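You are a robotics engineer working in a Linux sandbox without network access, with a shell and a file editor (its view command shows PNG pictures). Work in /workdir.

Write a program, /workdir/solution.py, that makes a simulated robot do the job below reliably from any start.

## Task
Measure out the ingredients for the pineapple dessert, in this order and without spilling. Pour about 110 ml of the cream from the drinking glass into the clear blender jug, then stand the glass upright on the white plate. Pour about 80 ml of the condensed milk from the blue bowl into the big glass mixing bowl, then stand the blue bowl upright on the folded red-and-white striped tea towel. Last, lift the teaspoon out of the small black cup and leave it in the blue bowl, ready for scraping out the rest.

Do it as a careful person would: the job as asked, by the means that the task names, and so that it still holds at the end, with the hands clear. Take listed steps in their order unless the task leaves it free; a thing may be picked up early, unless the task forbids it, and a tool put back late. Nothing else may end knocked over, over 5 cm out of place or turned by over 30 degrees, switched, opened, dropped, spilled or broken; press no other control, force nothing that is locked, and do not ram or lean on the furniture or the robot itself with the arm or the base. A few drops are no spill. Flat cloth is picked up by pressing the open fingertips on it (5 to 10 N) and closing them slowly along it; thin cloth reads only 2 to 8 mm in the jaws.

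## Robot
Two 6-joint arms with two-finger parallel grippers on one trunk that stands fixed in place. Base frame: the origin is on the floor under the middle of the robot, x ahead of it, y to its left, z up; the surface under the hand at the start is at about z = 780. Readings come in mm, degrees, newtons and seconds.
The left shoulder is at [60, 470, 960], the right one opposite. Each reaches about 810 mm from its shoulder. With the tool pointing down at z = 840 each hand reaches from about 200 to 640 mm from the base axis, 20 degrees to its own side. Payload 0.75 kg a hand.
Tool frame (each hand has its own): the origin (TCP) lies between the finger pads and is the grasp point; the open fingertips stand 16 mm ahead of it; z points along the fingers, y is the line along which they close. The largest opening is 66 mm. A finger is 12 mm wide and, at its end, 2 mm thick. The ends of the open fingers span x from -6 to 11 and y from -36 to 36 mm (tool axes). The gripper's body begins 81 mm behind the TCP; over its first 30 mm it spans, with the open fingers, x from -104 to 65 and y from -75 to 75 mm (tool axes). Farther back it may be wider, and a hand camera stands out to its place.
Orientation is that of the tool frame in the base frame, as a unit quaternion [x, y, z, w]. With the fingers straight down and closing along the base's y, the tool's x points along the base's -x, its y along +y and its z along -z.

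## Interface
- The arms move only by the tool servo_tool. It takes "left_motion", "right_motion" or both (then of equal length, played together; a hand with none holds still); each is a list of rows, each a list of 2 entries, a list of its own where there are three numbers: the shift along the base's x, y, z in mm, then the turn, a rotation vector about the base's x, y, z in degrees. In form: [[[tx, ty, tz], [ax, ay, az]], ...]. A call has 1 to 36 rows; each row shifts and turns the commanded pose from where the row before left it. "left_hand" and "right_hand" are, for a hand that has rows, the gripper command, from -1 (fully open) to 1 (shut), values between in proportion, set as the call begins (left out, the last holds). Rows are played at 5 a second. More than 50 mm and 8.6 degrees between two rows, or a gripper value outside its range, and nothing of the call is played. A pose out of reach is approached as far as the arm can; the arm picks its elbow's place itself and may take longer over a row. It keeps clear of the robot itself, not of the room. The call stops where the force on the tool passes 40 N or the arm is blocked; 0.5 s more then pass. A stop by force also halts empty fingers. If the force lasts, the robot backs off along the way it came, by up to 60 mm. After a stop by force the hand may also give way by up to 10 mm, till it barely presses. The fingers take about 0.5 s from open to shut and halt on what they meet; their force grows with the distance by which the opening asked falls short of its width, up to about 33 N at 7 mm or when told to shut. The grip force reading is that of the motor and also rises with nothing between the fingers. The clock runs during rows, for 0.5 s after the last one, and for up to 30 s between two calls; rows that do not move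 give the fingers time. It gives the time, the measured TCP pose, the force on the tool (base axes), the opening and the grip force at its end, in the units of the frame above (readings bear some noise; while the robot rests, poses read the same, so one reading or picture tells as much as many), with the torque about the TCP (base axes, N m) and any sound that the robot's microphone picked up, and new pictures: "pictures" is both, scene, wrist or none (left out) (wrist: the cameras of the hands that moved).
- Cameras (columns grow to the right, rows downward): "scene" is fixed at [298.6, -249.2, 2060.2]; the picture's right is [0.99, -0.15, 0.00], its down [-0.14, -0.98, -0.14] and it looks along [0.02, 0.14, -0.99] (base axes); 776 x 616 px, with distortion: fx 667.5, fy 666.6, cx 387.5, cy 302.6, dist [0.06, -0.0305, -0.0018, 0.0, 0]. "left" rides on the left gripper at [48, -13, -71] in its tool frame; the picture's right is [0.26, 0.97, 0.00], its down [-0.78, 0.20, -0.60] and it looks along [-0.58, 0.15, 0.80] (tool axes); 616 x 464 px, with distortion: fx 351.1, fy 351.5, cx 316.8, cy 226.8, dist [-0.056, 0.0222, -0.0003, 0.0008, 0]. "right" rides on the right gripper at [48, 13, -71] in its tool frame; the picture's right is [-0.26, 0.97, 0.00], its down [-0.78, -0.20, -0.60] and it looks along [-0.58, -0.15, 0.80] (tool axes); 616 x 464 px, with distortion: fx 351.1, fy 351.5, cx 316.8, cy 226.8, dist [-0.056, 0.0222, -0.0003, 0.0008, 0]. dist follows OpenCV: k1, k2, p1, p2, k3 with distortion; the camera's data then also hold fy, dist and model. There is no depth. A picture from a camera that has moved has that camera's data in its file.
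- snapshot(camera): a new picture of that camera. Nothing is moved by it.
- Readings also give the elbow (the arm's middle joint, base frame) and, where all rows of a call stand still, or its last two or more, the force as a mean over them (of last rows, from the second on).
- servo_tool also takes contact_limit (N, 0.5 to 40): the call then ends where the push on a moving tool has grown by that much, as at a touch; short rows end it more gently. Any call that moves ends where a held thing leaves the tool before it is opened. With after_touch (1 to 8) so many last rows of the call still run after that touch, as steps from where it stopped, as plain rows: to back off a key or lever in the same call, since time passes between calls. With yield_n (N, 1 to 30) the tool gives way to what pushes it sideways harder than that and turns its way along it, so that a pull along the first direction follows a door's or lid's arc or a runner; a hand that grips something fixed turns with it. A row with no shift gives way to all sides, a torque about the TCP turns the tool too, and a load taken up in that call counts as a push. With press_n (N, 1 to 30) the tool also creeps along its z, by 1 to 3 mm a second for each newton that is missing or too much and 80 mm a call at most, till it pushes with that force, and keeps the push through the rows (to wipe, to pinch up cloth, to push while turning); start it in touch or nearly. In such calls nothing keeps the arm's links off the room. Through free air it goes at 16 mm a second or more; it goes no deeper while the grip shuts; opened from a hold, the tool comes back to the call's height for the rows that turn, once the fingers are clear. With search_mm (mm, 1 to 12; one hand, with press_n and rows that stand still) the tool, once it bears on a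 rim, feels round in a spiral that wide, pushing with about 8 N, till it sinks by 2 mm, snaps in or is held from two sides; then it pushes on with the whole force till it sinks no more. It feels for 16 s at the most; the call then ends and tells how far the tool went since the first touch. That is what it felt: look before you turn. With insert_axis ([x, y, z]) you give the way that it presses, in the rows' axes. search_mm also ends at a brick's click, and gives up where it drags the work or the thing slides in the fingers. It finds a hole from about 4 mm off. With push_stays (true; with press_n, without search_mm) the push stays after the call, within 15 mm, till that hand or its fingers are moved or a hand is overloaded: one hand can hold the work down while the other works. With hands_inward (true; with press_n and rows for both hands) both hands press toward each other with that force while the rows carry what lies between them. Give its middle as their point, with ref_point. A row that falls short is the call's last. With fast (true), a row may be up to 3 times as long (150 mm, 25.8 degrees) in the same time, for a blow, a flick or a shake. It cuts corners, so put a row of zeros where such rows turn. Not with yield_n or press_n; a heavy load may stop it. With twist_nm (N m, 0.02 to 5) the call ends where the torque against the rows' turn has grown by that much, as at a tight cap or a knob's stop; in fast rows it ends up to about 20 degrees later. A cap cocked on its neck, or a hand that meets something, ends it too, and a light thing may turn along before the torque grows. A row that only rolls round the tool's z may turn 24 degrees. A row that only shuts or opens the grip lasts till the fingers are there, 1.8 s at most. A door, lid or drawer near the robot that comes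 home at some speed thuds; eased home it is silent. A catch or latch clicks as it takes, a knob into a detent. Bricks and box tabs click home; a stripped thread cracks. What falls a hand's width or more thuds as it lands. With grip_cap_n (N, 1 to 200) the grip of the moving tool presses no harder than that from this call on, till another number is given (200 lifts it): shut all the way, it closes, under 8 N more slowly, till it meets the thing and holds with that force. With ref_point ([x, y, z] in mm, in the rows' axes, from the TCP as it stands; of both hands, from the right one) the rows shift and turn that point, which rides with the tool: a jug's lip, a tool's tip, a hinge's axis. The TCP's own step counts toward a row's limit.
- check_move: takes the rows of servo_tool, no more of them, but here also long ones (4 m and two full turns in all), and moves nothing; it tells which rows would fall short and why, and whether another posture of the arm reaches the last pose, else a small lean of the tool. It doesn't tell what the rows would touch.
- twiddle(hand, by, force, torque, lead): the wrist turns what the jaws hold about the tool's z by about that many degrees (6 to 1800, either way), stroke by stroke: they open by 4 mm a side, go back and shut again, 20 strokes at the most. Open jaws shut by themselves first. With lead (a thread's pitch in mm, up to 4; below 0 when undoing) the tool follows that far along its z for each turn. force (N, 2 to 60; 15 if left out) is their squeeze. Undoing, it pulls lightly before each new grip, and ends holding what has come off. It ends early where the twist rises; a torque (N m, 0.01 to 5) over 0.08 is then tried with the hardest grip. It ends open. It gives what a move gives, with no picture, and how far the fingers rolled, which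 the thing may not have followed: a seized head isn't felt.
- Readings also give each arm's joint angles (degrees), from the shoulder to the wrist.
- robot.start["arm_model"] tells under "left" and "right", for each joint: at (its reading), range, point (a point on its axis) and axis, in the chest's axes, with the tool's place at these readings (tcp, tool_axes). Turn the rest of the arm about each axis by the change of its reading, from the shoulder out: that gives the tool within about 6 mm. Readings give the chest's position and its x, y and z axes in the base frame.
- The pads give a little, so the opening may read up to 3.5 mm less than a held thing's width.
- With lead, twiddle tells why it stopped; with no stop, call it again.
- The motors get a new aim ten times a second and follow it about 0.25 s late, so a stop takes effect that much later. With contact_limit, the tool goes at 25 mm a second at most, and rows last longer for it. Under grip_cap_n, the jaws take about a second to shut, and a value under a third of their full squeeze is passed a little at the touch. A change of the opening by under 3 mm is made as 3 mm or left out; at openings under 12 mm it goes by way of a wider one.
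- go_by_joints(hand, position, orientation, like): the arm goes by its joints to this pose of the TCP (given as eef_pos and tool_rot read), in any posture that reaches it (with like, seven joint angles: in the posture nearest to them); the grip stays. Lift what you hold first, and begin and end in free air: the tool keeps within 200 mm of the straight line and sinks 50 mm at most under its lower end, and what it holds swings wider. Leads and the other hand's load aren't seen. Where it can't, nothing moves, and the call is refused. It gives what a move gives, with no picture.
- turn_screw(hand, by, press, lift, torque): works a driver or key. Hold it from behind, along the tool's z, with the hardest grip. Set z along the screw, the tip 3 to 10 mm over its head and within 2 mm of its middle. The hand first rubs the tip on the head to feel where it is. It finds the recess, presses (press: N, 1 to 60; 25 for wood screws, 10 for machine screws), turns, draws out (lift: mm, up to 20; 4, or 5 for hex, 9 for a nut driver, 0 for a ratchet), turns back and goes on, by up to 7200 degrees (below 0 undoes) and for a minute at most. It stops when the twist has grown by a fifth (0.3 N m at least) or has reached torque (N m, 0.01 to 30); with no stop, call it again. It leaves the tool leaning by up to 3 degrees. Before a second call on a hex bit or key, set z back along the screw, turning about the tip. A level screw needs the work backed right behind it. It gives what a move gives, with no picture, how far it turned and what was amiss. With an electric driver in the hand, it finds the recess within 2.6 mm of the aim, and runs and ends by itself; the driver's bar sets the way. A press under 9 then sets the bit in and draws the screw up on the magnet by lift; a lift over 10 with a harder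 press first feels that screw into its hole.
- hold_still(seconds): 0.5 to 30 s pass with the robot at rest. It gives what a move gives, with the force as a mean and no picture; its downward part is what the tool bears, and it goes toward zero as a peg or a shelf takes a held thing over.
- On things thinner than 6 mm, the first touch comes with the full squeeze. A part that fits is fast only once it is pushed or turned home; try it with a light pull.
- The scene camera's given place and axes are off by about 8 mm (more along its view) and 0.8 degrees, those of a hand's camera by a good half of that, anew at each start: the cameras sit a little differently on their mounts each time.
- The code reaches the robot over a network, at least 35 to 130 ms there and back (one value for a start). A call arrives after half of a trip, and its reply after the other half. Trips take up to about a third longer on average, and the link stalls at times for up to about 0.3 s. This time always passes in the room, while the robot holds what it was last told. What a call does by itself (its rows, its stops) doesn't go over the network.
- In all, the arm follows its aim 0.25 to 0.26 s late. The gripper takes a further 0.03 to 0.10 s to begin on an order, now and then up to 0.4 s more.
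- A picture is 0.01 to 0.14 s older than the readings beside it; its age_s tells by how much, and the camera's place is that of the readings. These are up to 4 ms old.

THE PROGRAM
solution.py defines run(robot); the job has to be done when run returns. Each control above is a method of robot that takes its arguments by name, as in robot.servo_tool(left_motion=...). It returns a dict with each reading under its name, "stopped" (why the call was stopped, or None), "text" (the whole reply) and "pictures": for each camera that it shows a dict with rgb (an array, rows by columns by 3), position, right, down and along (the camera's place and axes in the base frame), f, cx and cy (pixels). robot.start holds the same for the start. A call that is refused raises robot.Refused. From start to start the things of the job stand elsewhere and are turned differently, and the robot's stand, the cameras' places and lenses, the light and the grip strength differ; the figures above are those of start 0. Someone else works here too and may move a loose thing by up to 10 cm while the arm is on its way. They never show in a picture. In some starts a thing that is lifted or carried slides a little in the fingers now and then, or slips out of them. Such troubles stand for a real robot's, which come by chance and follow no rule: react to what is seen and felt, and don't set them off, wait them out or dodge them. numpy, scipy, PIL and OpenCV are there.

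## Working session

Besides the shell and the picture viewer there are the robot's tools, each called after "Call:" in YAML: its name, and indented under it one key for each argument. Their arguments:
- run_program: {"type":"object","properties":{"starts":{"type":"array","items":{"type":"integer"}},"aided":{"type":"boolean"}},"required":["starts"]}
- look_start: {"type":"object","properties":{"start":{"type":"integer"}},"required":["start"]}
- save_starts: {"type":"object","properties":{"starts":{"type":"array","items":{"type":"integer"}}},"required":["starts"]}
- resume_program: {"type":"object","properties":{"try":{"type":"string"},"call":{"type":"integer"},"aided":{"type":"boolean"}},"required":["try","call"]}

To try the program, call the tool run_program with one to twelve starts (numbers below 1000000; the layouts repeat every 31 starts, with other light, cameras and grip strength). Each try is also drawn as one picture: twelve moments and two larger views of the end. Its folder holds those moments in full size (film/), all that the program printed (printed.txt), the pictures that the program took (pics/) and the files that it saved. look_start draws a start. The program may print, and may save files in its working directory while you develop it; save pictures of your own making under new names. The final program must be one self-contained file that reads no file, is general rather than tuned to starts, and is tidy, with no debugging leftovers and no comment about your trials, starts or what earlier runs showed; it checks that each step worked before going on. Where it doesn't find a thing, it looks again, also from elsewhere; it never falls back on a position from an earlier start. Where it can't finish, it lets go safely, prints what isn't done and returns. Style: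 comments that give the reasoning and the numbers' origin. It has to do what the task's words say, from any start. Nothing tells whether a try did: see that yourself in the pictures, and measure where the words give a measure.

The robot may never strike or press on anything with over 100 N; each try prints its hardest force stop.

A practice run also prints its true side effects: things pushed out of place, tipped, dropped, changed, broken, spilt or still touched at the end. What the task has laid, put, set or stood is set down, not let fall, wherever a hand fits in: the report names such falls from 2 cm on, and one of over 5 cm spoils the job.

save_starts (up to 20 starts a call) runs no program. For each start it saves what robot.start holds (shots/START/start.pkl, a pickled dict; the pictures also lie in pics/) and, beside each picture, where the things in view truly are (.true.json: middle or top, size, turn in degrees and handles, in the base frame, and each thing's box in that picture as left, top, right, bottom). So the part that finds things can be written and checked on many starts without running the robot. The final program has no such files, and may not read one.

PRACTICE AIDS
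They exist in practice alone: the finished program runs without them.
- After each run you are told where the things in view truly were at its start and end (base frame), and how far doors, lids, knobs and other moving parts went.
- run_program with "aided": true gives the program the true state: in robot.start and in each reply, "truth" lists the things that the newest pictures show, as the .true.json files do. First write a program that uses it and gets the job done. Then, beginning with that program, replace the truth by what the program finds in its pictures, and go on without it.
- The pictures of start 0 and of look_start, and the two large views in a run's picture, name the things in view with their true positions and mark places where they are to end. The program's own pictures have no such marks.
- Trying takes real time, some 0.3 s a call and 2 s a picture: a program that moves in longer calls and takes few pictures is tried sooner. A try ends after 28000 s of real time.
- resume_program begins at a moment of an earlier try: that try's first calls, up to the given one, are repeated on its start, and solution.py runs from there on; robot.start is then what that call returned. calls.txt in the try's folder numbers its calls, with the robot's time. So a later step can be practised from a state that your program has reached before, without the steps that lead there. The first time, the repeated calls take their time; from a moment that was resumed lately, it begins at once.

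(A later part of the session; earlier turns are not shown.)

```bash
    response = np.nan_to_num(norm(slope, axis=2) if mix is None else -slope @ mix, nan=-1e3)
    near = np.flatnonzero(np.abs(t) <= span)
    best = near[response[:, near].argmax(1)]
    a, b, c = (response[np.arange(len(uv)), best + k] for k in (-1, 0, 1))
    peak = (b > a) & (b >= c) & (np.minimum(a, c) > -1e3)
    at = t[best] + peak * 0.125 * (a - c) / np.minimum(a - 2 * b + c, -1e-6)  # top of the parabola through the three
    return uv + normals * at[:, None], peak * b


def solve(misfit, x, outlier, rounds=4):
    """Gauss-Newton steps from x; errors larger than outlier count less and less."""
    for _ in range(rounds):
        errors = misfit(x)
        J = np.column_stack([(misfit(x + d) - errors) / 0.01 for d in 0.01 * np.eye(len(x))])
        weighted = J.T / (1 + (errors / outlier) ** 2)
        x = x - np.linalg.solve(weighted @ J, weighted @ errors)
    return x


# The corners of a finger's outline as the hand's camera sees it, in the tool's axes with y counted from the pad.
FINGER = np.array([[14.0, 12.5, -11.6], [8.6, 0.2, 15.8], [-1.4, -0.2, 14.9], [-14.6, 3.4, -21.6]])


def on_fingers(points, width):
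    """These points on each of the two fingers, running the same way round both."""
    return [((points + [0, width / 2, 0]) * [1, s, 1])[::s] for s in (1, -1)]


def finger_outlines(camera, width):
    """Sets of pixels whose hulls cover the fingers: the wedges, and the round roots down to the picture's edge."""
    wedge = np.vstack([FINGER, 2 * FINGER[0] - FINGER[1], 1.8 * FINGER[3] - 0.8 * FINGER[2]])
    root = np.vstack([ring(28, y, AROUND[::5])[:, [0, 2, 1]] + [-2, 0, -51] for y in (11, 28)])
    roots = [camera.project(P) for P in on_fingers(root, width)]
    return [camera.project(P) for P in on_fingers(wedge, width)] + [np.vstack([uv, uv + [0, 500]]) for uv in roots]


def fit_mount(side, camera, width):
    """The pose of a hand's camera in the tool frame, from where it sees its own fingers.

    It sits some mm off the place that the description gives, which matters when the fingers go astride a wall.
    """
    s = 1 if side == "right" else -1
    axes = [[-0.256 * s, -0.7757, -0.577], [0.9667, -0.2053 * s, -0.1526 * s], [0, -0.5967, 0.8024]]
    nominal = pose((48, 12.7 * s, -71.5), Rotation.from_matrix(axes).as_matrix())
    edges = [(a, b, n) for c in on_fingers(FINGER, width) for a, b, n in zip(c, c[1:], (14, 4, 14))]
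    points = np.vstack([np.linspace(a, b, n + 2)[1:-1] for a, b, n in edges])
    ahead = points + np.vstack([np.tile((b - a) / 100, (n, 1)) for a, b, n in edges])

    def mounted(x):
        return camera.placed(pose(x[:3]) @ nominal @ turn(x[3:]))

    def misfit(x):  # in units of the likely errors: 0.3 pixels for an edge, 5 mm and 0.4 degrees for the mount
        return np.r_[((mounted(x).project(points) - found) * weights).sum(1) / 0.3, x[:3] / 5, x[3:] / 0.4]

    # First try all shifts up to 14 mm. The fingers are black or, facing a window, blue-grey: red less 0.7 blue is
    # near 0 for both, and higher for the wood behind them.
    shifts = np.mgrid[-14:15, -14:15, -14:15].reshape(3, -1).T
    uv, normals = camera.placed(nominal).across(points - shifts[:, None], ahead - shifts[:, None])
    outer, inner = (camera.colours(uv + offset * normals) @ (1, 0, -0.7) for offset in (-3, 3))
    x = np.r_[shifts[np.nan_to_num(np.clip(outer - inner, -25, 25)).mean(1).argmax()], 0.0, 0, 0]
    for span in (5, 2):
        uv, normals = mounted(x).across(points, ahead)
        found, strength = find_edges(camera, uv, normals, span, np.ones(3) / 3)
        weights = normals * (strength > 2)[:, None]  # weaker edges are the picture's grain
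        x = solve(misfit, x, span)
    return mounted(x).T


# ---------------------------------------------------------------------------------------------------------------------
# The things on the worktop
# ---------------------------------------------------------------------------------------------------------------------


@dataclass(eq=False)
class Thing:
    """How a thing looks from above and what room it takes. All are near enough round.

    A term (z, shade, pairs, full) of a pattern says: at z from the top, the shade is stronger at the first radius of
    each pair than at the second. A difference of full, which the thing shows even in poor light, is a whole vote.
    """

    name: str
    top: float  # its height, standing on the worktop
    pattern: list
    solids: list  # upright cylinders (radius, foot, top) that enclose it
    in_view: float = 0.45  # the share that has to show past an arm to fix its place
    filled: list = None  # its pattern once something has been poured in, if that differs

    @property
    def radius(self):
        return max(solid[0] for solid in self.solids)


GLASS = Thing(  # a thin dark rim, and half way down a disc that is whiter and lighter than the wood
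    "drinking glass", 872,
    [(0, LIGHT, ((43, 38.3), (33.5, 38.3)), 0.06), (-42, BLUE, ((27, 42),), 0.12), (-42, LIGHT, ((27, 42),), 0.15)],
    solids=[(40, TABLE, 872)],
)
JUG = Thing(  # a dark grey rim and a grey floor
    "blender jug", 1001,
    [(0, LIGHT, ((80, 73.5),), 0.25), (0, BLUE, ((73.5, 80),), 0.15), (-209, BLUE, ((39, 53),), 0.25)],
    solids=[(62, TABLE, 880), (78, 880, 1001)],
)
PLATE = Thing(
    "white plate", 800,
    [(0, BLUE, ((94, 105),), 0.3), (0, LIGHT, ((94, 105),), 0.2), (0, BLUE, ((70, 110),), 0.3)],
    solids=[(100, TABLE, 800)],
)
BOWL = Thing(  # a ring that is bluer than the wood outside and the milk inside
    "blue bowl", 841,
    [(0, BLUE, ((62, 72),), 0.8), (0, BLUE, ((62, 35),), 0.8)],
    solids=[(67, TABLE, 841)],
)
MIXING_BOWL = Thing(  # it dims the wood a little, most at the rim and in a ring at the foot
    "mixing bowl", 881,
    [(0, LIGHT, ((120, 112),), 0.08), (-98, LIGHT, ((38, 50),), 0.06), (-98, LIGHT, ((68, 56),), 0.04)],
    solids=[(95, TABLE, 830), (115, 830, 881)],
    filled=[(0, LIGHT, ((120, 112),), 0.08), (0, LIGHT, ((122, 110),), 0.05), (-90, LIGHT, ((40, 74),), 0.12)],
)
TOWEL = Thing(  # a red square of 160 mm; it has no sharp ring, so nearly all of it has to show
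    "tea towel", 798,
    [(0, RED, ((radius, 122),), 0.5) for radius in (30, 55, 76)],
    solids=[(105, TABLE, 799)],
    in_view=0.9,
)
CUP = Thing(  # a dark disc; the wide solid keeps room for the spoon's handle
    "black cup", 836,
    [(0, LIGHT, ((41, 29),), 0.6), (0, LIGHT, ((41, 15),), 0.6), (0, RED, ((41, 25),), 0.15)],
    solids=[(35, TABLE, 836), (70, 850, 890)],
)
PAN = Thing(  # a steel rim; not part of the job, but in the way behind the cup
    "saucepan", 878,
    [(0, BLUE, ((93, 102),), 0.25), (0, LIGHT, ((93, 86),), 0.2)],
    solids=[(98, TABLE, 882)],
)


def match(camera, pattern, centre, reach, in_view):
    """The place within reach of centre that fits the pattern best, and its score from -1 to 1.

    Every term votes along 40 spokes. Hidden spokes do not vote, but with less than in_view in sight the score drops.
    """
    step = 2  # mm; about one pixel of the fixed camera
    pad = int(max(max(sum(pairs, ())) for _, _, pairs, _ in pattern) / step) + 2
    nx, ny = np.ceil(np.broadcast_to(reach, 2) / step).astype(int)
    cells = np.mgrid[-nx - pad : nx + pad + 1, -ny - pad : ny + pad + 1, :1]
    grid = centre + step * np.moveaxis(cells, 0, -1)[:, :, 0]
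    plans = {z: camera.shades(grid + z * Z) for z in {term[0] for term in pattern}}  # as if seen from straight above

    def shifted(plan, dx, dy):
        move = np.array([[1, 0, pad + dy / step], [0, 1, pad + dx / step]])
        return cv2.warpAffine(plan, move, (2 * ny + 1, 2 * nx + 1), flags=cv2.INTER_LINEAR | cv2.WARP_INVERSE_MAP)

    spokes = ring(1, a=AROUND[::3])[:, :2]
    votes = cast = 0
    for (z, shade, pairs, full), spoke in product(pattern, spokes):
        at = {radius: shifted(plans[z][shade], *(radius * spoke)) for radius in set(sum(pairs, ()))}
        vote = np.clip(np.min([at[more] - at[less] for more, less in pairs], 0) / full, -1, 1)
        votes, cast = votes + np.nan_to_num(vote), cast + np.isfinite(vote)
    score = votes / np.maximum(cast, in_view * len(spokes) * len(pattern))
    best = np.unravel_index(score.argmax(), score.shape)
    blobs = ndimage.label(score >= score[best] - 0.06)[0]  # the score has a flat top: take its middle
    return grid[pad:-pad, pad:-pad][blobs == blobs[best]].mean(0), score[best]


def jug_handle(camera, place):
    """The heading of the jug's handle: a dark spot 100 to 120 mm out, with the spout's dark edge opposite."""

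    def light(radii, z, aside):
        return camera.shades(place + ring(radii, z, AROUND[:, None] + aside / DEG))[LIGHT]

    radii = np.arange(100, 121, 2)
    handle = np.minimum(light(radii, -14, -9), light(radii, -14, 9)) - light(radii, -14, 0)
    radii = np.arange(80, 88)
    spout = np.min([light(radii + 5, 0, 180), light(radii, 0, 160), light(radii, 0, 200)], 0) - light(radii, 0, 180)
    score = sum(np.nan_to_num(np.clip(cue, 0, 0.6)).max(1) for cue in (handle, spout))
    return AROUND[ndimage.gaussian_filter1d(score, 1, mode="wrap").argmax()] * DEG
E
cat > b.py <<'E'


# ---------------------------------------------------------------------------------------------------------------------
# The two vessels that are poured from, and how a hand's camera reads their pose and level
# ---------------------------------------------------------------------------------------------------------------------


@dataclass
class Vessel:
    """A vessel's frame has its origin in the middle of the rim, z up its axis and the fingers at its -x.

    A level is the depth of the liquid's surface below the rim, on the axis.
    """

    # The job
    thing: Thing
    side: str  # the hand that works on its side of the worktop
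    receiver: Thing
    millilitres: float
    stand: Thing
    stand_z: float  # height of the surface that it is to stand on
    # Its shape
    rim: float  # radius of the rim's visible edge
    foot: float  # radius at the foot
    depths: tuple  # with radii: the profile of the inside, from rim to floor
    radii: tuple
    gauge: float  # what it holds, as a multiple of that coarse profile's volume
    # Its looks
    clear: bool
    band: tuple  # radii on the rim
    beside: tuple  # radii next to the rim
    rim_mix: tuple  # the mixes of red, green and blue that fall outward at the rim's edge and at the shore
    pool_mix: tuple
    hue_step: float  # difference in blueness between the liquid and what lies round it
    look_from: float  # the nearest distance from which the whole rim shows past the fingers
    # The grip
    grip_radius: float  # where the TCP goes: in the wall, this far from the axis
    grip_depth: float  # and this far down it
    flare: float  # the wall's lean there
    play: float  # how far the wall may lie off the pads' plane
    least_overlap: float  # with less of the fingers on the wall it is not tilted; a fresh grip has 22 mm
    yaws: range  # headings from the fingers across the vessel that keep the arm on its own side
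    # Pouring
    lip: float  # where the liquid leaves, in degrees round the rim from opposite the fingers
    run_off: float  # seconds until the stream has thinned to drops
    lead: float  # degrees by which the liquid is expected to be ahead of the tilt read; the lip holds some back

    @property
    def height(self):
        return self.thing.top - TABLE

    def inside(self, depth):
        return np.interp(depth, self.depths, self.radii)

    def volume(self, level):
        depth = np.linspace(level, self.depths[-1], 100)
        return self.gauge * np.mean(np.pi * self.inside(depth) ** 2) * (depth[-1] - level) / 1000

    def tilt_keeping(self, volume):
        """The tilt at which this volume just stays in: each slice keeps the segment that lies below the lip."""
        tilts = np.arange(1.0, 90)
        depth = np.linspace(0, self.depths[-1], 200)
        r = self.inside(depth)
        chord = np.clip((r[0] - depth / np.tan(tilts / DEG)[:, None]) / r, -1, 1)
        kept = (r**2 * (np.arccos(chord) - chord * np.sqrt(1 - chord**2))).mean(1) * depth[-1] / 1000
        return np.interp(-volume, -self.gauge * kept, tilts)

    def shore(self, level, slope, a=AROUND):
        """The line where a surface with this level and this slope along x and y meets the wall."""
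        depth = level
        for _ in range(5):
            depth = level - self.inside(depth) * (slope[0] * np.cos(a) + slope[1] * np.sin(a))
        return ring(self.inside(depth), -depth, a)

    def outline(self):
        """Points round the outside: at the rim, half way down and at the foot."""
        radii = np.linspace(self.rim + 1, self.foot, 3)
        return np.vstack([ring(radius, -self.height * s, AROUND[::8]) for s, radius in zip((0, 0.5, 1), radii)])

    def grip(self, back=0.0):
        """The tool's pose for the pinch, or drawn back from it up the wall.

        The hand leans 35 degrees along the wall, as its camera does, so that the camera looks down into the vessel.
        """
        downward = pose(R=np.column_stack([Y, X, -Z]))
        on_wall = pose(-self.grip_radius * X) @ turn(Y, -self.flare) @ pose((back - self.grip_depth) * Z)
        return on_wall @ downward @ turn(Y, 35)


# The grips end short of the liquid, which stands 30 mm or more below the glass's rim and 22 mm below the bowl's.
CREAM = Vessel(
    GLASS, "right", receiver=JUG, millilitres=110, stand=PLATE, stand_z=789,
    rim=37.3, foot=35, depths=(0, 84), radii=(37.7, 33.3), gauge=1.0,
    clear=True, band=(37.6, 38.8), beside=(35, 41.5), rim_mix=(0.7, 0, -0.3), pool_mix=None, hue_step=0.25,
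    look_from=175, grip_radius=35.5, grip_depth=10, flare=0, play=6, least_overlap=13, yaws=range(-35, 41, 5),
    lip=-12, run_off=6, lead=-4.5,
)
MILK = Vessel(
    BOWL, "left", receiver=MIXING_BOWL, millilitres=80, stand=TOWEL, stand_z=798,
    rim=66.5, foot=42, depths=(0, 22.3, 33, 54), radii=(64, 55.4, 51, 40), gauge=1.07,
    clear=False, band=(65,), beside=(68,), rim_mix=(-1, 0, 1), pool_mix=(1, 0, -0.3), hue_step=0.8,
    look_from=230, grip_radius=64, grip_depth=13, flare=20, play=0.5, least_overlap=17, yaws=range(-90, 21, 5),
    lip=0, run_off=10, lead=-3,
)


@dataclass
class Sighting:
    """A vessel's pose, its level and the vertical, with the shares of rim and shore in view that bear them out."""

    V: np.ndarray
    level: float
    up: np.ndarray
    rim_share: float
    pool_share: float

    # Glare and a background of like colour blot out up to half of a true outline; stray edges line up along less.
    @property
    def rim_seen(self):
        return self.rim_share > 0.42

    @property
    def pool_seen(self):
        return self.pool_share > 0.55


def seen_inside(vessel, camera, points):
    """Which of these points on the wall turn their inner side to the camera, at more than a grazing angle."""
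    flare = (vessel.inside(-points[:, 2] - 2) - vessel.inside(2 - points[:, 2])) / 4
    to_camera = camera.T[:3, 3] - points
    inward = -(to_camera[:, :2] * points[:, :2]).sum(1) / norm(points[:, :2], axis=1)
    return (inward + flare * to_camera[:, 2]) / norm(to_camera, axis=1) > 0.06 + 0.4 * flare


def shades_at(camera, poses, points):
    """The shades at these points of a vessel, for each of these poses of it."""
    return camera.shades(points @ poses[:, :3, :3].transpose(0, 2, 1) + poses[:, None, :3, 3])


def rim_votes(vessel, camera, poses, a):
    """For each pose and each angle round the rim: from -1 to 1, how much it looks like the rim there.

    The bowl's is bluer than what lies beside it. The glass's is darker or, where it catches the light, bluer.
    """

    def at(radius):
        light, blue, _ = shades_at(camera, poses, ring(radius, a=a))
        return blue - light * vessel.clear

    band, beside = (np.fmax.reduce([at(radius) for radius in radii]) for radii in (vessel.band, vessel.beside))
    return np.clip((band - beside) / 0.5, -1, 1)


def search_vessel(vessel, camera, V, up, about, spread, levels, doubt):
    """A coarse pose, level and vertical: the best of many guesses, redrawn round the leaders with ever less scatter.

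    The guesses shift and turn V in the frame `about` by up to spread, lean the vertical by up to doubt degrees and,
    if a range of levels is given, cover that range.
    """

    def likeness(points):  # 1 for the pool's hue, falling to 0 for that of what lies round it
        blue = shades_at(camera, poses, points)[BLUE]
        return np.maximum(1 - np.abs(blue - hue) / vessel.hue_step, 0)

    if levels:
        middle = ring(np.linspace(3, 25, 6)[:, None], -levels[0]).reshape(-1, 3)
        hue = np.nanmedian(shades_at(camera, V[None], middle)[BLUE])
    random, a = np.random.default_rng(0), AROUND[::3]
    x = random.uniform(-1, 1, (8000, 9))  # shift, turn, lean of the vertical and level, as shares of their ranges
    for scatter in (0.25, 0.17, 0.11, 0.07, 0.04, 0.02, 0):
        moves = np.tile(np.eye(4), (len(x), 1, 1))
        moves[:, :3, 3] = x[:, :3] * spread[:3]
        moves[:, :3, :3] = Rotation.from_rotvec(x[:, 3:6] * spread[3:], degrees=True).as_matrix()
        poses = about @ moves @ inv(about) @ V
        ups = up + x[:, 6:8] @ V[:3, :2].T * doubt / DEG
        level = np.interp(x[:, 8:], (-1, 1), levels or (0, 0))
        votes = np.nan_to_num(rim_votes(vessel, camera, poses, a))
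        if levels:
            u = (ups[:, None] @ poses[:, :3, :3]).transpose(2, 0, 1)
            shore, margin = vessel.shore(level, -u[:2] / u[2], a), (0.02 + scatter / 2) * np.array([1, 1, 0])
            votes += np.nan_to_num(likeness(shore * (1 - margin)) - likeness(shore * (1 + margin))) / 2
        order = np.argsort(0.02 * (x[:, :8] ** 2).sum(1) - votes.mean(1))  # among equals, the nearest to V wins
        copies = (np.arange(2000) % 40 > 0)[:, None]  # each of the 50 leaders stays, with 39 scattered copies
        x = np.repeat(x[order[:50]], 40, axis=0) + scatter * random.normal(size=(2000, 9)) * copies
    return poses[order[0]], level[order[0], 0], unit(ups[order[0]])


def fit_vessel(vessel, camera, V, level, coarse_up, up, standing):
    """Refine a coarse sighting: fit the rim and, if there is a level, the shore to the edges in the picture.

    The unknowns x are the vessel's shift (3) and tilt (2), the level, and the pool's slope in the vessel (2).
    """

    def placed(x):
        return V @ pose(x[:3]) @ turn([x[3], x[4], 0])

    def slope(x):
        return x[6:] / DEG * (not standing)

    def curves(x, a=AROUND):
        return [ring(vessel.rim, 0.0, a)] + ([vessel.shore(x[5], slope(x), a)] if level else [])

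    def off_level(x, up):
        u = up @ placed(x)[:3, :3]
        return (u[:2] / u[2] + slope(x)) * DEG * bool(standing or level)

    def off_pads(x):  # the pads' middle plane lies 2.8 mm inside the rim's edge
        _, _, lean, aside = placed(x)[1]
        return (aside - vessel.rim * np.sqrt(1 - lean**2) + 2.8) / vessel.play * (not standing)

    def misfit(x):  # the edges in pixels, then 11 expectations in units of their likely errors
        eye = camera.seen_from(placed(x))
        off_edges = [((eye.project(P) - found) * normals).sum(1) for P, (found, normals, _, _) in zip(curves(x), edges)]
        return np.concatenate(off_edges + [(x - guess) / 10, off_level(x, up) / (3 if standing else 2), [off_pads(x)]])

    x = np.r_[np.zeros(5), level, 0, 0]
    x[6:] = -off_level(x, coarse_up)
    guess = x.copy()
    pixels_per_mm = camera.f[0] / norm(V[:3, 3] - camera.T[:3, 3])
    looks = (vessel.rim_mix, vessel.clear), (vessel.pool_mix, False)  # only a clear rim shows its edge all round
    for span in np.maximum(np.array([1.5, 1, 0.7, 0.5]) * pixels_per_mm, 2):  # less than the wall is thick
        eye, edges = camera.seen_from(placed(x)), []
        for points, ahead, (mix, all_round) in zip(curves(x), curves(x, AROUND + 0.01), looks):
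            uv, normals = eye.across(points, ahead)
            found, strength = find_edges(eye, uv, -normals, span, mix)
            in_view = np.isfinite(eye.colours(uv[None])[0, :, 0])
            in_view &= seen_inside(vessel, eye, points - 2 * Z) | all_round
            good = in_view & (strength > max(2.0, 0.2 * np.percentile(strength, 90)))
            edges.append((found, normals * good[:, None], good, in_view))
        outlier = np.r_[[span / 4] * len(AROUND) * len(edges), [np.inf] * 11]
        x = solve(misfit, solve(misfit, x, 4 * outlier, 2), outlier)
    # A point bears the fit out if its edge lies within a pixel and, on the rim, has the rim's colour.
    _, _, good, in_view = map(np.array, zip(*edges))
    good &= np.abs(misfit(x)[:-11].reshape(len(edges), -1)) < 1
    good[0] &= rim_votes(vessel, camera, placed(x)[None], AROUND)[0] > 0.2
    shares = good.sum(1) / np.maximum(in_view.sum(1), len(AROUND) / 4)
    return Sighting(placed(x), x[5], unit(placed(x)[:3, :3] @ np.r_[-slope(x), 1]), *np.r_[shares, 0][:2])


def sight_vessel(vessel, camera, V, up, standing, levels=None):
    """Find a vessel expected at V and, if a range of levels is given, its level; all in the tool frame."""

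    def found(V, about, spread, levels=None):
        doubt = 0 if standing else 4  # a load bends the arm by some degrees more than is read
        coarse = search_vessel(vessel, camera, V, up, about, spread, levels, doubt)
        return fit_vessel(vessel, camera, *coarse, up, standing)

    if not standing:  # it can slide between the pads and swivel about them, but hardly leave their plane
        return found(V, np.eye(4), (8, 4, 12, 5, 20, 5), levels)
    # It may have been moved by 10 cm: search that far, as well as where it is expected.
    matches = [match(camera.seen_from(V), vessel.thing.pattern, z * Z, 130, 1) for z in range(-16, 17, 4)]
    centre, _ = max(matches, key=lambda pair: pair[1])
    seen = max((found(G, G, (10, 10, 16, 3, 3, 0)) for G in (V, V @ pose(centre))), key=lambda fit: fit.rim_share)
    return found(seen.V, seen.V, (1, 1, 2, 6, 6, 0), levels) if levels else seen


def squared(V):
    """A held vessel's pose in the tool frame, spun about its axis so that the fingers are at its -x."""
    x, y, _ = -inv(V)[:3, 3]
    return V @ turn(Z, np.arctan2(y, x) * DEG)


# ---------------------------------------------------------------------------------------------------------------------
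# The teaspoon's shape and looks
# ---------------------------------------------------------------------------------------------------------------------

# The spoon's frame has its origin at the end of the handle, z along the handle toward the head, and x out of its upper
# face. It is 140 mm long and 30 mm wide. BELLY is the point that the head rests on, SPOON the part beyond the fingers.
BELLY = np.array([-12, 0, 135])
SPOON = np.array([(0, 0, 50), (0, 0, 75), (0, 0, 100), (-5, 15, 120), (-5, -15, 120), BELLY])


def spoon_pose(belly, bearing, slope):
    """The spoon with its handle pointing along the heading `bearing` and rising by `slope`."""
    return upright(belly, bearing) @ turn(Y, -slope) @ pose(R=np.column_stack([Z, Y, -X])) @ pose(-BELLY)


def handle_outline(margin=0.0):
    """Points up one edge of the handle, round its end and down the other edge."""
    z, a = np.arange(4.0, 61, 3), np.linspace(-1.2, 1.2, 9)
    half = np.interp(z, (4, 12, 22, 35, 50, 64), (4.25, 4.35, 4.25, 3.95, 3.3, 2.4)) + margin  # half its width
    y, z = np.r_[-half[::-1], half[0] * np.sin(a), half], np.r_[z[::-1], 4 - (4 + margin) * np.cos(a), z]
    return np.column_stack([np.interp(z, (0, 16, 26, 50, 64), (0, -2.5, -2.4, -0.5, 0)), y, z])  # the end curls up


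def swung(S, bearing):
    """The spoon turned about the vertical through the end of its handle."""
    return stepped(S, 0, bearing * Z)


def find_spoon(camera, poses, reach, step):
    """The best of these poses, shifted level by up to reach, after its score: steel is bluer than the wood round it."""
    n = int(reach / step)
    shifts = step * np.mgrid[-n : n + 1, -n : n + 1, :1].reshape(3, -1).T[:, None]
    outer = handle_outline(3.5)[::2]
    inner = np.maximum(outer * [1, 0, 1], (-9, 0, 4))  # the matching points on the handle's middle line
    best = (-1, poses[0])
    for S in poses:
        on, off = (camera.shades(apply(S, points) + shifts)[BLUE] for points in (inner, outer))
        votes = np.nan_to_num(np.clip((on - off) / 0.3, -1, 1))
        score = np.minimum(votes, votes[:, ::-1]).mean(1)  # both sides have to agree
        best = max(best, (score.max(), pose(shifts[score.argmax(), 0]) @ S), key=lambda pair: pair[0])
    return best


def fit_spoon(camera, S):
    """Fit the handle's outline to its edges; its width in the picture gives its distance."""
    points = handle_outline()
    ahead = points + np.gradient(points, axis=0) / 100

    def placed(x):
        return pose(x[:3]) @ swung(S, x[3])

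    def misfit(x):  # the edges in pixels, then the change from S, which is within about 5 mm and 5 degrees
        return np.r_[((camera.seen_from(placed(x)).project(points) - found) * weights).sum(1), x / 5]

    x = np.zeros(4)
    for span in (12, 6, 3, 2):
        uv, normals = camera.seen_from(placed(x)).across(points, ahead)
        normals *= np.sign(((uv - uv.mean(0)) * normals).sum())  # outward
        found, strength = find_edges(camera, uv, normals, span, (-1, 0, 1))
        weights = normals * (strength > 3)[:, None]
        x = solve(misfit, x, np.r_[[span / 2] * len(points), [np.inf] * 4])
    return placed(x)


def crosses_rim(camera):
    """Whether something breaks the blue rim for 4 degrees, as the handle does; the camera is in the bowl's frame."""
    blue = camera.shades(ring(np.array([[62], [64], [66]]), a=np.arange(360) / DEG))[BLUE].max(0)
    return ndimage.minimum_filter1d(blue < 0.4 * np.nanmedian(blue), 4, mode="wrap").any()
E
cat > c.py <<'E'


# ---------------------------------------------------------------------------------------------------------------------
# A hand
# ---------------------------------------------------------------------------------------------------------------------

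SIGHT = unit(np.array([0, -0.27, 1]))  # in a hand camera's axes: the line of sight that just clears the fingertips


class Hand:
    """One arm with its gripper and camera.

    aim is the pose last commanded and reading the pose that the motors report; under load the soft joints leave the
    two a few cm apart. lean turns the reading into the fingers' true direction.
    """

    def __init__(self, robot, side):
        self.robot, self.side = robot, side
        self.held = None  # points on what the fingers hold, in the tool frame
        self.lean = np.eye(4)
        self.note(robot.start)
        self.aim = self.reading
        self.mount = fit_mount(side, Camera(robot.start["pictures"][side]), self.width)

    def note(self, reply):
        """Take the readings from a reply, and raise if it tells of a stop or a lost load."""
        rotation = Rotation.from_quat(reply[self.side + "_tool_rot"]).as_matrix()
        self.reading = pose(reply[self.side + "_eef_pos"], rotation)
        self.width = reply[self.side + "_width"]
        self.push = reply[self.side + "_ft_force"][2]
        stopped = reply.get("stopped") or ""
        if stopped:
            self.aim = self.reading
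        # Empty jaws shut to 0; the thinnest thing held, the bowl's wall, reads 3 mm.
        if self.held is not None and (self.width < 1 or "left the tool" in stopped):
            self.held = None
            raise Dropped(f"the load slipped out of the {self.side} hand")
        if stopped:
            raise Trouble(f"the {self.side} arm stopped: {stopped}")

    @property
    def at(self):
        """The best guess of the fingers' pose."""
        return self.reading @ self.lean

    @property
    def up(self):
        """The vertical, in the tool frame."""
        return self.at[2, :3]

    def level_by(self, up):
        """Take the vertical from a liquid's surface. The readings are 2 to 6 degrees off, so 9 is a misreading."""
        if angle(up, self.reading[2, :3]) < 9:
            self.lean = turn_onto(up, self.reading[2, :3])

    def play(self, aims, opening=None, still=0):
        """Command these poses, five a second, then rest for `still` rows."""
        steps = [self.aim]
        for aim in aims:
            start = steps[-1]
            shift, rotation = step_between(start, aim)
            n = int(max(norm(shift) / 45, norm(rotation) / 8)) + 1  # a row may be 50 mm and 8.6 degrees
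            steps += [stepped(start, shift * (k + 1) / n, rotation * (k + 1) / n) for k in range(n)]
        steps += steps[-1:] * still
        for first in range(0, len(steps) - 1, 36):  # a call may have 36 rows
            part = steps[first : first + 37]
            order = {self.side + "_motion": [np.array(step_between(a, b)).tolist() for a, b in zip(part, part[1:])]}
            if opening is not None:
                order[self.side + "_hand"] = 1 - 2 * opening / WIDE
            reply = self.robot.servo_tool(**order)
            self.aim = part[-1]
            self.note(reply)
            if "out of reach" in reply["text"]:  # the rest of the rows has not been played
                self.aim = self.reading
                return

    def follow(self, poses, **options):
        """Take the fingers through these poses, aiming beyond them by the present sag."""
        shift, rotation = step_between(self.at, self.aim @ self.lean)
        # A lag beyond what the load can explain comes from a contact and must not wind up.
        shift, rotation = unit(shift) * min(norm(shift), 40), unit(rotation) * min(norm(rotation), 9)
        aims = [stepped(T, shift, rotation) @ inv(self.lean) for T in poses]
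        self.play(line(self.aim, aims[0], 35) + aims[1:], **options)

    def trace(self, poses, **options):
        """Like follow, but without a jump at the outset: the distance from the first pose fades out on the way."""
        shift, rotation = step_between(poses[0], self.at)
        left = 1 - eased(len(poses) - 1)
        self.follow([stepped(T, shift * s, rotation * s) for T, s in zip(poses[1:], left)], **options)

    def reach(self, goal, pace, within, **options):
        """Go straight to goal at pace mm a row, and correct until within so many mm and half as many degrees."""
        for _ in range(4):
            self.follow(line(self.at, goal, pace), still=1, **options)
            shift, rotation = step_between(self.at, goal)
            if norm(shift) < within and norm(rotation) < within / 2:
                break

    def view(self, T, target, distance):
        """The pose, turned like T, that shows target from this distance, just above the fingertips in the picture."""
        return pose(target - T[:3, :3] @ apply(self.mount, distance * SIGHT), T[:3, :3])

    def close_in(self, T, grip, sight, name):
        """Bring the open fingers round the thing at T in stages, looking again at each; returns its last pose.

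        grip(back) is the tool's pose in the thing's frame, that far short of the grip.
        sight(T) gives the thing's pose from a new picture.
        """
        # Half open, the jaws have 12 mm to spare on each side once they are astride. A larger miss means that the
        # thing has been moved.
        for back, slack in ((55, 25), (30, 12), (0, 12), (0, 9), (0, 7)):
            self.reach(T @ grip(back), 20, 5 if back > 30 else 2, opening=HALF_OPEN)
            T = sight(T)
            miss = norm(step_between(self.at, T @ grip(back))[0])
            if miss > slack:
                raise Trouble(f"the {name} is no longer where it was")
            if not back and miss < 3:
                break
        return T

    def shut_on(self, name, outline):
        self.play([], opening=0, still=6)  # the fingers need 0.5 s and may begin 0.5 s late
        if self.width < 1.5:
            raise Trouble(f"the fingers missed the {name}")
        self.held = outline

    def lower_until_borne(self, depth):
        """Sink in steps of 2.5 mm, by depth at most, until something takes the weight; then ease off."""
        heights, pushes = [], []
        for _ in range(int(depth / 2.5)):
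            self.play([raised(self.aim, -2.5)], still=1)
            heights.append(self.reading[2, 3])
            pushes.append(self.push)
            # Friction shows as a steady push, so only a rise counts. A contact adds 1 N a mm with the arm stretched
            # and 5 N a mm with it folded; a soft one shows first in that the hand sinks by less than half the steps.
            stalled = len(heights) > 3 and heights[-4] - heights[-1] < 3.5
            if self.push > min(pushes[-6:]) + (4 if stalled else 10):
                self.play([raised(self.aim, 3)], still=1)
                return

    def release(self):
        """Open in two stages, so that a finger inside a vessel does not shove it."""
        self.held = None
        for opening in (20, HALF_OPEN):
            if self.width < opening - 3:
                self.play([], opening=opening, still=3)

    def wait(self, seconds):
        self.note(self.robot.hold_still(seconds=seconds))

    def look(self):
        """A picture from the hand's camera, placed in the tool frame, without the fingers."""
        camera = Camera(self.robot.snapshot(camera=self.side)["pictures"][self.side]).placed(self.mount)
        camera.hide(finger_outlines(camera, self.width))
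        return camera

    def bulk(self, T):
        """Centres and radii of balls that cover arm, hand and load with the tool at T."""
        balls = hand_balls(self.width)
        elbow = elbow_at(self.side, joints(self.side, T))
        arm = np.vstack([np.linspace(apply(T, -WRIST * Z), elbow, 8), np.linspace(elbow, SHOULDERS[self.side], 8)])
        load = np.empty((0, 3)) if self.held is None else apply(T, self.held)
        return np.vstack([apply(T, balls[:, :3]), arm, load]), np.r_[balls[:, 3], [45] * len(arm), [12] * len(load)]


# ---------------------------------------------------------------------------------------------------------------------
# The room
# ---------------------------------------------------------------------------------------------------------------------


class Room:
    """Where the things stand, and ways for the hands among them."""

    def __init__(self, robot):
        self.robot = robot
        self.hands = {side: Hand(robot, side) for side in SHOULDERS}
        self.places = {}  # the middle of each thing's top
        self.handle = 0.0  # heading of the jug's handle
        self.scene_error = np.zeros(3)

    def scene(self):
        """A picture from the fixed camera, without the arms, what they hold and 10 mm round them."""
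        camera = Camera(self.robot.snapshot(camera="scene")["pictures"]["scene"]).seen_from(pose(self.scene_error))
        for hand in self.hands.values():
            balls = zip(*hand.bulk(hand.at))
            camera.hide([camera.project(centre + ring(radius + 10, a=AROUND[::8])) for centre, radius in balls])
        return camera

    def correct(self, error):
        """The fixed camera's pose is off, by cm at the worktop; shift it and all it has shown to agree with a hand."""
        self.scene_error = self.scene_error + error
        self.places = {thing: place - error for thing, place in self.places.items()}

    def spot(self, camera, things, in_view=0.8):
        """Note where the picture shows these things, and return those that it does not show."""
        missing = []
        for thing in things:
            if thing in self.places:  # it can have been moved by 10 cm
                centre, reach = self.places[thing], 130
            else:  # all of the worktop that the arms reach
                centre, reach = np.array([460, -60, thing.top]), (340, 580)
            patterns = filter(None, (thing.pattern, thing.filled))
            place, score = max((match(camera, p, centre, reach, in_view) for p in patterns), key=lambda pair: pair[1])
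            if score < 0.5:  # three votes in four have to be for it
                missing.append(thing)
                continue
            self.places[thing] = place
            if thing is JUG and in_view >= 0.8:
                self.handle = jug_handle(camera, place)
        return missing

    def views(self):
        """Pictures to search: the fixed camera's first, then with an arm elsewhere and through that arm's camera."""
        yield self.scene()
        if all(hand.held is None for hand in self.hands.values()):
            for bearing, hand in product((0, -35, 60), self.hands.values()):
                self.park(hand, bearing)
                cameras = self.scene(), hand.look().seen_from(inv(hand.at))
                self.park(hand)
                yield from cameras

    def survey(self, things):
        """Look until all these things are found."""
        for camera in self.views():
            things = self.spot(camera, things)
            if not things:
                return
        raise Unseen("cannot find the " + ", the ".join(thing.name for thing in things))

    def obstacles(self, *left_out):
        """Upright cylinders (x, y, radius, foot, top)."""
        solids = [(0, 0, 5000, 0, TABLE), (-1820, 0, 2000, 0, 835)]  # the worktop; the robot's stand, up to x = 180
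        for thing, place in self.places.items():
            if thing in left_out:
                continue
            solids += [(*place[:2], radius, foot, top + place[2] - thing.top) for radius, foot, top in thing.solids]
            if thing is JUG:
                for out, foot in ((108, 880), (85, 860), (-70, 950)):  # its handle in two pieces, and its spout
                    solids.append((*(place + out * heading(self.handle))[:2], 16, foot, JUG.top))
        return solids

    def travel(self, hand, goal):
        """Take an empty hand to goal: up, over with all joints turning evenly, and down, by the way with most room."""
        start, goal = hand.aim, goal @ inv(hand.lean)
        ways = []
        for rise, fall in product((0, 50, 100, 160), repeat=2):
            A, B = raised(start, rise), raised(goal, fall)
            if all(joint_room(hand.side, [T]) > 0 for T, height in ((A, rise), (B, fall)) if height):
                way = line(start, A, 35) + swing(hand.side, A, B) + line(B, goal, 35)
                # The first 30 mm are left out, as the hand may begin close to what it has just let go.
                onward = [T for T in way if norm(step_between(start, T)[0]) > 30] + [goal]
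                clear = clearance(hand.side, onward, self.obstacles(), WIDE)
                ways.append((min(clear, 60) - (rise + fall) / 20, clear, way))
        _, clear, way = max(ways, key=lambda option: option[0])
        if clear < 0:
            raise Trouble(f"no free way for the {hand.side} hand")
        hand.play(way, opening=WIDE, still=1)

    def carry(self, hand, goal, obstacles):
        """Take a loaded hand to goal in straight lines, which keep it level: up, over and down."""
        start = hand.at
        low, high = sorted((start, goal), key=lambda T: T[2, 3])

        def corners(aside, turned, extra):  # straight above the lower end may be out of reach
            over_low = stepped(low, aside, turned * step_between(low, high)[1])
            tops = [raised(T, high[2, 3] + extra - T[2, 3]) for T in (over_low, high)]
            return (tops if low is start else tops[::-1]) + [goal]

        def merit_of(option):  # a detour has to pay for itself in room
            ends = corners(*option)
            way = [T for A, B in zip([start] + ends, ends) for T in line(A, B, 45)]
            return merit(hand.side, way[1:], obstacles, hand.width, hand.held) - norm(option[0]) / 30 - option[2] / 20

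        asides = [np.zeros(3)] + [r * heading(a) for r in (40, 90) for a in range(0, 360, 45)]
        for corner in corners(*max(product(asides, (0, 0.5), (0, 40, 100)), key=merit_of)):
            if norm(np.r_[step_between(hand.at, corner)]) > 12:
                hand.reach(corner, 16, 12)  # 80 mm/s, eased in and out, hardly stirs a liquid

    def park(self, hand, bearing=35):
        """Fold the arm up, well above the jug's height and turned outward, off the things."""
        outward = 1 if hand.side == "left" else -1
        self.travel(hand, tool_at(hand.side, [bearing * outward, -15, 95, 0, 100, 0]))

    def withdraw(self, hand):
        """Let go and rise out of whatever the fingers are in, then park."""
        hand.release()
        hand.reach(raised(hand.at, 70), 10, 15)
        self.park(hand)
E
cat > d.py <<'E'


# ---------------------------------------------------------------------------------------------------------------------
# The steps of the job
# ---------------------------------------------------------------------------------------------------------------------


class Portion:
    """Pours the measure out of a vessel and stands the vessel in its place.

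    Both vessels are wider than the jaws open, so they are pinched by the wall and poured over the far side.
    """

    def __init__(self, room, vessel):
        self.room, self.vessel, self.thing = room, vessel, vessel.thing
        self.hand = room.hands[vessel.side]
        self.in_hand = inv(vessel.grip())  # the vessel's pose in the tool frame
        self.home = None  # where it was taken from
        self.level = None
        self.keep = None  # ml that are to stay in the vessel
        self.lead = vessel.lead
        self.tipped = False  # whether it has been poured from since the level was read
        self.fell = False  # whether it has slipped out of the fingers since then

    @property
    def short(self):
        """Millilitres still to be poured."""
        return self.vessel.volume(self.level) - self.keep

    @property
    def poured(self):
        """Whether what is missing is no more than a reading's error: 1.5 mm in the glass, 0.5 mm in the bowl."""
        return self.short < 0.055 * self.vessel.millilitres

    @property
    def levels(self):
        """Where to look for the level: a narrow range keeps other round edges from passing for it."""
        if not self.level:
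            return 15, 50  # it holds more than the measure, and is not brimful
        sunk = 45 if self.tipped or self.fell else 4  # the whole measure is 30 mm in the glass
        return self.level - 4, min(self.level + sunk, self.vessel.depths[-1] - 3)

    @property
    def held_at(self):
        return self.hand.at @ self.in_hand

    def best_yaw(self, poses_at, purpose, *left_out):
        """The vessel's yaw that gives the hand most margin in the poses that poses_at(yaw) lists."""
        obstacles = self.room.obstacles(self.thing, *left_out)

        def merit_of(yaw):
            return merit(self.hand.side, poses_at(yaw), obstacles, HALF_OPEN)

        return best_of(self.vessel.yaws, merit_of, f"{purpose} the {self.thing.name}")

    # -- The standing vessel --

    def view_of(self, V, distance):
        """The tool's pose for a look into the vessel."""
        T = V @ self.vessel.grip()
        if not self.vessel.flare:  # only from straight above is all of a steep wall in view
            T = turn_onto((T @ self.hand.mount)[:3, :3] @ SIGHT, -Z) @ T
        return self.hand.view(T, V[:3, 3], distance)

    def handling(self, V):
        """The poses that the hand takes at a standing vessel: gripping, about to grip, lifting and looking."""
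        grip = self.vessel.grip
        return [V @ grip(), V @ grip(55), raised(V @ grip(), 150), self.view_of(V, self.vessel.look_from)]

    def facing(self):
        """The standing vessel's pose, spun so that its -x is the best side for the fingers."""
        place = self.room.places[self.thing]
        return upright(place, self.best_yaw(lambda yaw: self.handling(upright(place, yaw)), "grip"))

    def sight_standing(self, V, levels=None):
        """Look at the vessel expected at V; returns its pose and the sighting."""
        hand = self.hand
        seen = sight_vessel(self.vessel, hand.look(), inv(hand.at) @ V, hand.up, True, levels)
        if not seen.rim_seen:
            raise Unseen(f"cannot make out the {self.thing.name}")
        if seen.pool_seen:
            hand.level_by(seen.up)
        self.room.places[self.thing] = apply(hand.at, seen.V[:3, 3])
        return upright(self.room.places[self.thing], yaw_of(V)), seen

    def inspect(self):
        """Find the vessel from well above; then read its level from close up until two readings agree."""
        known = [] if self.tipped or self.fell or not self.level else [self.level]
        for higher, aside in ((0, 0), (30, 25), (-15, -25)):  # from another place, glare and shadow fall elsewhere
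            with suppress(Unseen):
                V = self.facing()
                self.room.travel(self.hand, self.view_of(pose(aside * Y) @ V, 290 + higher))
                V, _ = self.sight_standing(V)
                readings = [np.inf]
                for _ in range(4):
                    self.hand.reach(self.view_of(V, self.vessel.look_from + higher), 30, 6)
                    V, seen = self.sight_standing(V, self.levels)
                    if seen.pool_seen:
                        readings.append(seen.level)
                        if abs(readings[-1] - readings[-2]) < 0.6:
                            self.level, self.tipped = np.mean(readings[-2:] + 2 * known), False
                            return
                if known:  # cream hardly shows against the white plate, and none has left since the last reading
                    return
            self.room.park(self.hand)
            self.room.spot(self.room.scene(), [self.thing])
        raise Trouble(f"cannot read the level in the {self.thing.name}")

    def locate(self):
        """Inspect the vessel, and learn from it how far the fixed camera is off."""
        room, thing = self.room, self.thing
        for _ in range(4):
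            place = room.places[thing]
            self.inspect()
            error, room.places[thing] = (place - room.places[thing]) * [1, 1, 0], place
            if norm(error) < 15:
                room.correct(error)
                return
            # A large difference may also mean that the vessel has been moved: it counts only if it has not.
            room.park(self.hand)
            room.survey([thing])
            if norm(room.places[thing] - place) < 6:
                room.correct(error)
        raise Trouble(f"the cameras disagree about the {thing.name}")

    def pick(self):
        hand, vessel, V = self.hand, self.vessel, self.facing()
        self.room.travel(hand, self.view_of(V, vessel.look_from))
        V = hand.close_in(V, vessel.grip, lambda V: self.sight_standing(V)[0], self.thing.name)
        self.home, self.in_hand = V[:3, 3], inv(vessel.grip())
        hand.shut_on(self.thing.name, apply(self.in_hand, vessel.outline()))
        # The vessel settles in the fingers as they take its weight: see how, and right it.
        self.bring(raised(V, 35), 8, 12)
        self.check_hold()
        self.bring(raised(V, 40), 8, 8)

    # -- The held vessel --

    def bring(self, V, pace, within):
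        self.hand.reach(V @ inv(self.in_hand), pace, within)

    def carry(self, V):
        self.room.carry(self.hand, V @ inv(self.in_hand), self.room.obstacles(self.thing))

    def check_hold(self):
        """See how the vessel hangs in the fingers now; returns the level."""
        vessel, hand, sightings = self.vessel, self.hand, []
        V, obstacles = upright(self.held_at[:3, 3], yaw_of(self.held_at)), self.room.obstacles(self.thing)
        for shift, seconds in ((None, 5), (-35 * X, 5), (35 * Y, 12), (-35 * Y, 20)):
            if shift is not None:  # look again, against another background if there is room
                aside = raised(V @ pose(shift), 10)
                free = merit(hand.side, [aside @ inv(self.in_hand)], obstacles, hand.width, hand.held) > 8
                self.bring(aside if free else V, 4, 8)
            hand.wait(seconds)  # for the liquid to calm down and run off the wall
            seen = sight_vessel(vessel, hand.look(), self.in_hand, hand.up, False, self.levels)
            if seen.rim_seen and seen.pool_seen:
                sightings.append(seen)
            # An edge behind the glass can only make the pool look too wide, and so too high: after pouring from the
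            # glass, take the lower of two readings.
            if len(sightings) == (2 if self.tipped and vessel.clear else 1):
                break
        if not sightings:
            raise Unseen(f"cannot see how the {self.thing.name} hangs")
        seen = max(sightings, key=lambda seen: seen.level)
        self.in_hand = squared(seen.V)
        hand.held = apply(self.in_hand, vessel.outline())
        return seen.level

    def check_overlap(self):
        """A vessel that has slid is put down and gripped afresh; the fingertips stand 16 mm ahead of the TCP."""
        if -apply(inv(self.in_hand), 16 * Z)[2] < self.vessel.least_overlap:
            raise Trouble(f"the {self.thing.name} has slid too far out of the fingers")

    def uncovering(self, target):
        """The nearest pose of the held vessel that leaves the fixed camera a free view of target."""
        hand, obstacles = self.hand, self.room.obstacles(self.thing)
        V, place = upright(self.held_at[:3, 3], yaw_of(self.held_at)), self.room.places[target]
        eye = np.array(self.room.robot.start["pictures"]["scene"]["position"])

        def merit_of(shift):
            T = pose(shift) @ V @ inv(self.in_hand)
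            centres, radii = hand.bulk(T)
            scale = (eye[2] - place[2]) / (eye[2] - centres[:, 2])  # casts each ball down to the target's height
            free = (norm(eye + (centres - eye) * scale[:, None] - place, axis=1) - radii * scale).min() - target.radius
            return min(merit(hand.side, [T], obstacles, hand.width, hand.held), 30, free + 10) - norm(shift) / 30

        shifts = [r * heading(a) + h * Z for r in range(90, 291, 50) for a in range(0, 360, 30) for h in (0, 70)]
        return pose(best_of(shifts, merit_of, f"uncover the {target.name}")) @ V

    def hover(self, target, plan):
        """Carry the vessel to the pose that plan() gives, and make sure that target is still below; returns the pose."""
        room = self.room
        # The glass is left out: it is either in the hand or on the plate, where its pattern does not show.
        room.spot(room.scene(), [thing for thing in room.places if thing not in (self.thing, GLASS)])
        for _ in range(4):
            place, goal = room.places[target], plan()
            self.carry(goal)
            hidden = room.spot(room.scene(), [target], target.in_view)
            if hidden:
                self.carry(self.uncovering(target))
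                room.survey([target])
            if norm(room.places[target] - place) < 10:
                self.carry(goal)
                return goal
        raise Trouble(f"the {target.name} does not stay in place")

    # -- Pouring --

    def pouring_pose(self, yaw, tilt):
        """The lip 5 mm short of the receiver's middle, and the vessel's lowest point 32 mm over its rim.

        That leaves 1 cm if the hand is 2 cm lower than it reads.
        """
        vessel = self.vessel
        V = turn(Z, yaw + vessel.lip) @ turn(Y, tilt) @ pose(-vessel.rim * X) @ turn(Z, -vessel.lip)
        lowest = apply(V, vessel.outline())[:, 2].min()
        return pose(self.room.places[vessel.receiver] - 5 * heading(yaw + vessel.lip) + (32 - lowest) * Z) @ V

    def plan_pouring(self):
        """The upright pose over the receiver from which the whole tilt has most margin."""
        tilts = np.linspace(0, self.vessel.tilt_keeping(self.keep) - self.lead, 6)
        yaw = self.best_yaw(lambda yaw: [self.pouring_pose(yaw, tilt) @ inv(self.in_hand) for tilt in tilts], "tilt")
        return self.pouring_pose(yaw, 0)

    def tip(self, yaw, tilt):
        """Tilt about the lip, let the liquid run off and right the vessel; returns the tilt read."""
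        vessel, hand = self.vessel, self.hand

        def sweep(start, end, pace, lift=0):  # pace in degrees a row
            shares = np.r_[0, eased(int(abs(end - start) / pace * np.pi / 2) + 1)]
            way = [raised(self.pouring_pose(yaw, start + (end - start) * s), lift * s) for s in shares]
            hand.trace([V @ inv(self.in_hand) for V in way], still=1)

        # Briskly while nothing can run yet, then at 5 degrees a second, and the last 2 degrees by feedback.
        dry = min(vessel.tilt_keeping(vessel.volume(self.level)), tilt) - 8
        self.bring(self.pouring_pose(yaw, 0), 8, 4)
        sweep(0, dry, 3)
        self.bring(self.pouring_pose(yaw, dry), 6, 4)
        sweep(dry, tilt - 2, 1)
        for _ in range(4):
            V = self.held_at
            rest = tilt - angle(V[:3, 2], Z)
            if rest < 0.15:
                break
            lip, axis = pose(apply(V, vessel.rim * heading(vessel.lip))), unit(np.cross(Z, V[:3, 2]))
            hand.follow([lip @ turn(axis, rest * s) @ inv(lip) @ hand.at for s in eased(3)], still=2)
        hand.wait(vessel.run_off)
        reached = angle(self.held_at[:3, 2], Z)
        sweep(tilt, 0, 3, lift=15)  # the joints' friction makes the hand lag low as it rises
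        self.bring(self.pouring_pose(yaw, 0), 8, 4)
        return reached

    def pour(self):
        """Pour in stages, since too much cannot be taken back; each stage calibrates the tilt of the next."""
        vessel = self.vessel
        self.check_overlap()
        self.hover(vessel.receiver, self.plan_pouring)
        self.check_hold()
        for reserve in (3.5, 1.2, 0.3, 0, 0, 0):  # degrees; a degree is 4 to 10 ml
            if self.poured:
                break
            self.check_overlap()
            before, yaw = self.short, yaw_of(self.plan_pouring())  # it may have swivelled in the fingers
            self.tipped = True
            reached = self.tip(yaw, vessel.tilt_keeping(self.keep) - reserve - self.lead)
            self.hand.wait(24)  # the film on the wall looks like the pool until it has run down
            self.level, self.tipped = self.check_hold(), False
            lead = vessel.tilt_keeping(vessel.volume(self.level)) - reached if before - self.short > 3 else self.lead - 2
            self.lead = np.clip(lead, -10, 10)

    # -- Setting down --

    def plan_standing(self, place):
        """The vessel's pose 60 mm over where it is to stand with its rim at place."""

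        def poses_at(yaw):
            V = upright(place, yaw)
            return [raised(V, height) @ inv(self.in_hand) for height in (0, 60)] + self.handling(V)

        return raised(upright(place, self.best_yaw(poses_at, "set down", self.vessel.stand)), 60)

    def set_down(self, above):
        """From the pose `above` down until the vessel stands; then let go and rise along the wall."""
        hand, grip = self.hand, self.vessel.grip
        with suppress(Unseen):  # the last sighting will do, as the surface is found by touch
            self.check_hold()
        self.bring(raised(above, -40), 8, 3)  # 20 mm short, for the readings' error
        hand.lower_until_borne(55)
        self.room.places[self.thing] = self.held_at[:3, 3]
        hand.release()
        hand.reach(hand.at @ inv(grip()) @ grip(60), 10, 12)

    def stand(self):
        vessel = self.vessel

        def plan():
            return self.plan_standing(np.r_[self.room.places[vessel.stand][:2], vessel.stand_z + vessel.height])

        self.set_down(self.hover(vessel.stand, plan))

    def on_stand(self):
        """Whether the vessel is within 35 mm of its stand's middle, which keeps all of its foot on the flat part."""
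        room, stand = self.room, self.vessel.stand
        room.park(self.hand)
        camera = room.scene()
        camera.hide([camera.project(room.places[self.thing] + self.vessel.outline())])
        room.spot(camera, [stand], 0.3)
        return norm((room.places[self.thing] - room.places[stand])[:2]) < 35

    # -- The whole step --

    def take_stock(self):
        """Read the level of the standing vessel; the first reading sets how much is to stay in it."""
        vessel = self.vessel
        if self.keep is None:
            self.room.survey([self.thing, vessel.receiver, vessel.stand])
            self.locate()
            self.keep = vessel.volume(self.level) - vessel.millilitres
        else:
            short, splashed = self.short, self.fell and not self.tipped
            self.inspect()
            if splashed:  # what has left the vessel in a fall is not in the receiver
                self.keep -= max(short - self.short, 0)
        self.fell = False

    def recover(self):
        """After any trouble: put the vessel back if it is still held, and clear the hand."""
        if self.hand.held is not None:
            above = self.plan_standing(self.home)
            self.carry(above)
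            self.set_down(above)
        self.room.withdraw(self.hand)
        self.room.spot(self.room.scene(), [self.thing])

    def run(self):
        """Every attempt begins with a look at the standing vessel, which also checks the attempt before it."""
        vessel, troubled = self.vessel, False
        for _ in range(ATTEMPTS):
            try:
                if troubled:
                    self.recover()
                troubled = False
                self.take_stock()
                if self.short < 0.1 * vessel.millilitres and self.on_stand():  # "about" is taken as within a tenth
                    print(f"Poured {vessel.millilitres - self.short:.0f} ml from the {self.thing.name}.")
                    return
                self.pick()
                if not self.poured:
                    self.pour()
                self.stand()
            except Trouble as trouble:
                print(f"Trying again: {trouble}.")
                troubled = True
                if isinstance(trouble, Dropped):  # it has landed somewhere below; the cameras tell where
                    self.fell, self.room.places[self.thing] = True, np.r_[self.held_at[:2, 3], self.thing.top]
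        raise Trouble(f"too many attempts with the {self.thing.name}")


class Teaspoon:
    """Lifts the teaspoon out of the cup and leaves it in the blue bowl, with the hand that placed the bowl."""

    def __init__(self, room, bowl):
        self.room, self.bowl, self.hand = room, bowl, bowl.hand

    def obstacles(self):
        """As the room's, but the cup without the room kept for the spoon."""
        return self.room.obstacles(CUP) + [(*self.room.places[CUP][:2], *CUP.solids[0])]

    def find(self, left_at):
        """The spoon's pose: leaning in the cup or, if it has left the fingers over left_at, lying near there."""
        self.room.survey([CUP])
        self.room.spot(self.room.scene(), [PAN, MIXING_BOWL, JUG])
        # In the cup it leans at 40 degrees, with its belly 16 mm beyond the middle and 51 mm below the rim.
        cup = self.room.places[CUP]
        leaning = [spoon_pose(cup - 16 * heading(b) - 51 * Z, b, 40) for b in range(0, 360, 4)]
        for camera in self.room.views():
            score, S = find_spoon(camera, leaning, 12, 2)
            if score < 0.6 and left_at is not None:
                lying = [spoon_pose(left_at - 70 * heading(b), b, -4) for b in range(0, 360, 6)]
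                score, S = find_spoon(camera, lying, 200, 3)
            if score >= 0.6:  # four votes in five
                return S
        raise Unseen("cannot find the teaspoon")

    def sight(self, S, reach=20):
        """The pose of the spoon expected at S, from the hand's camera."""
        camera = self.hand.look().seen_from(inv(self.hand.at))
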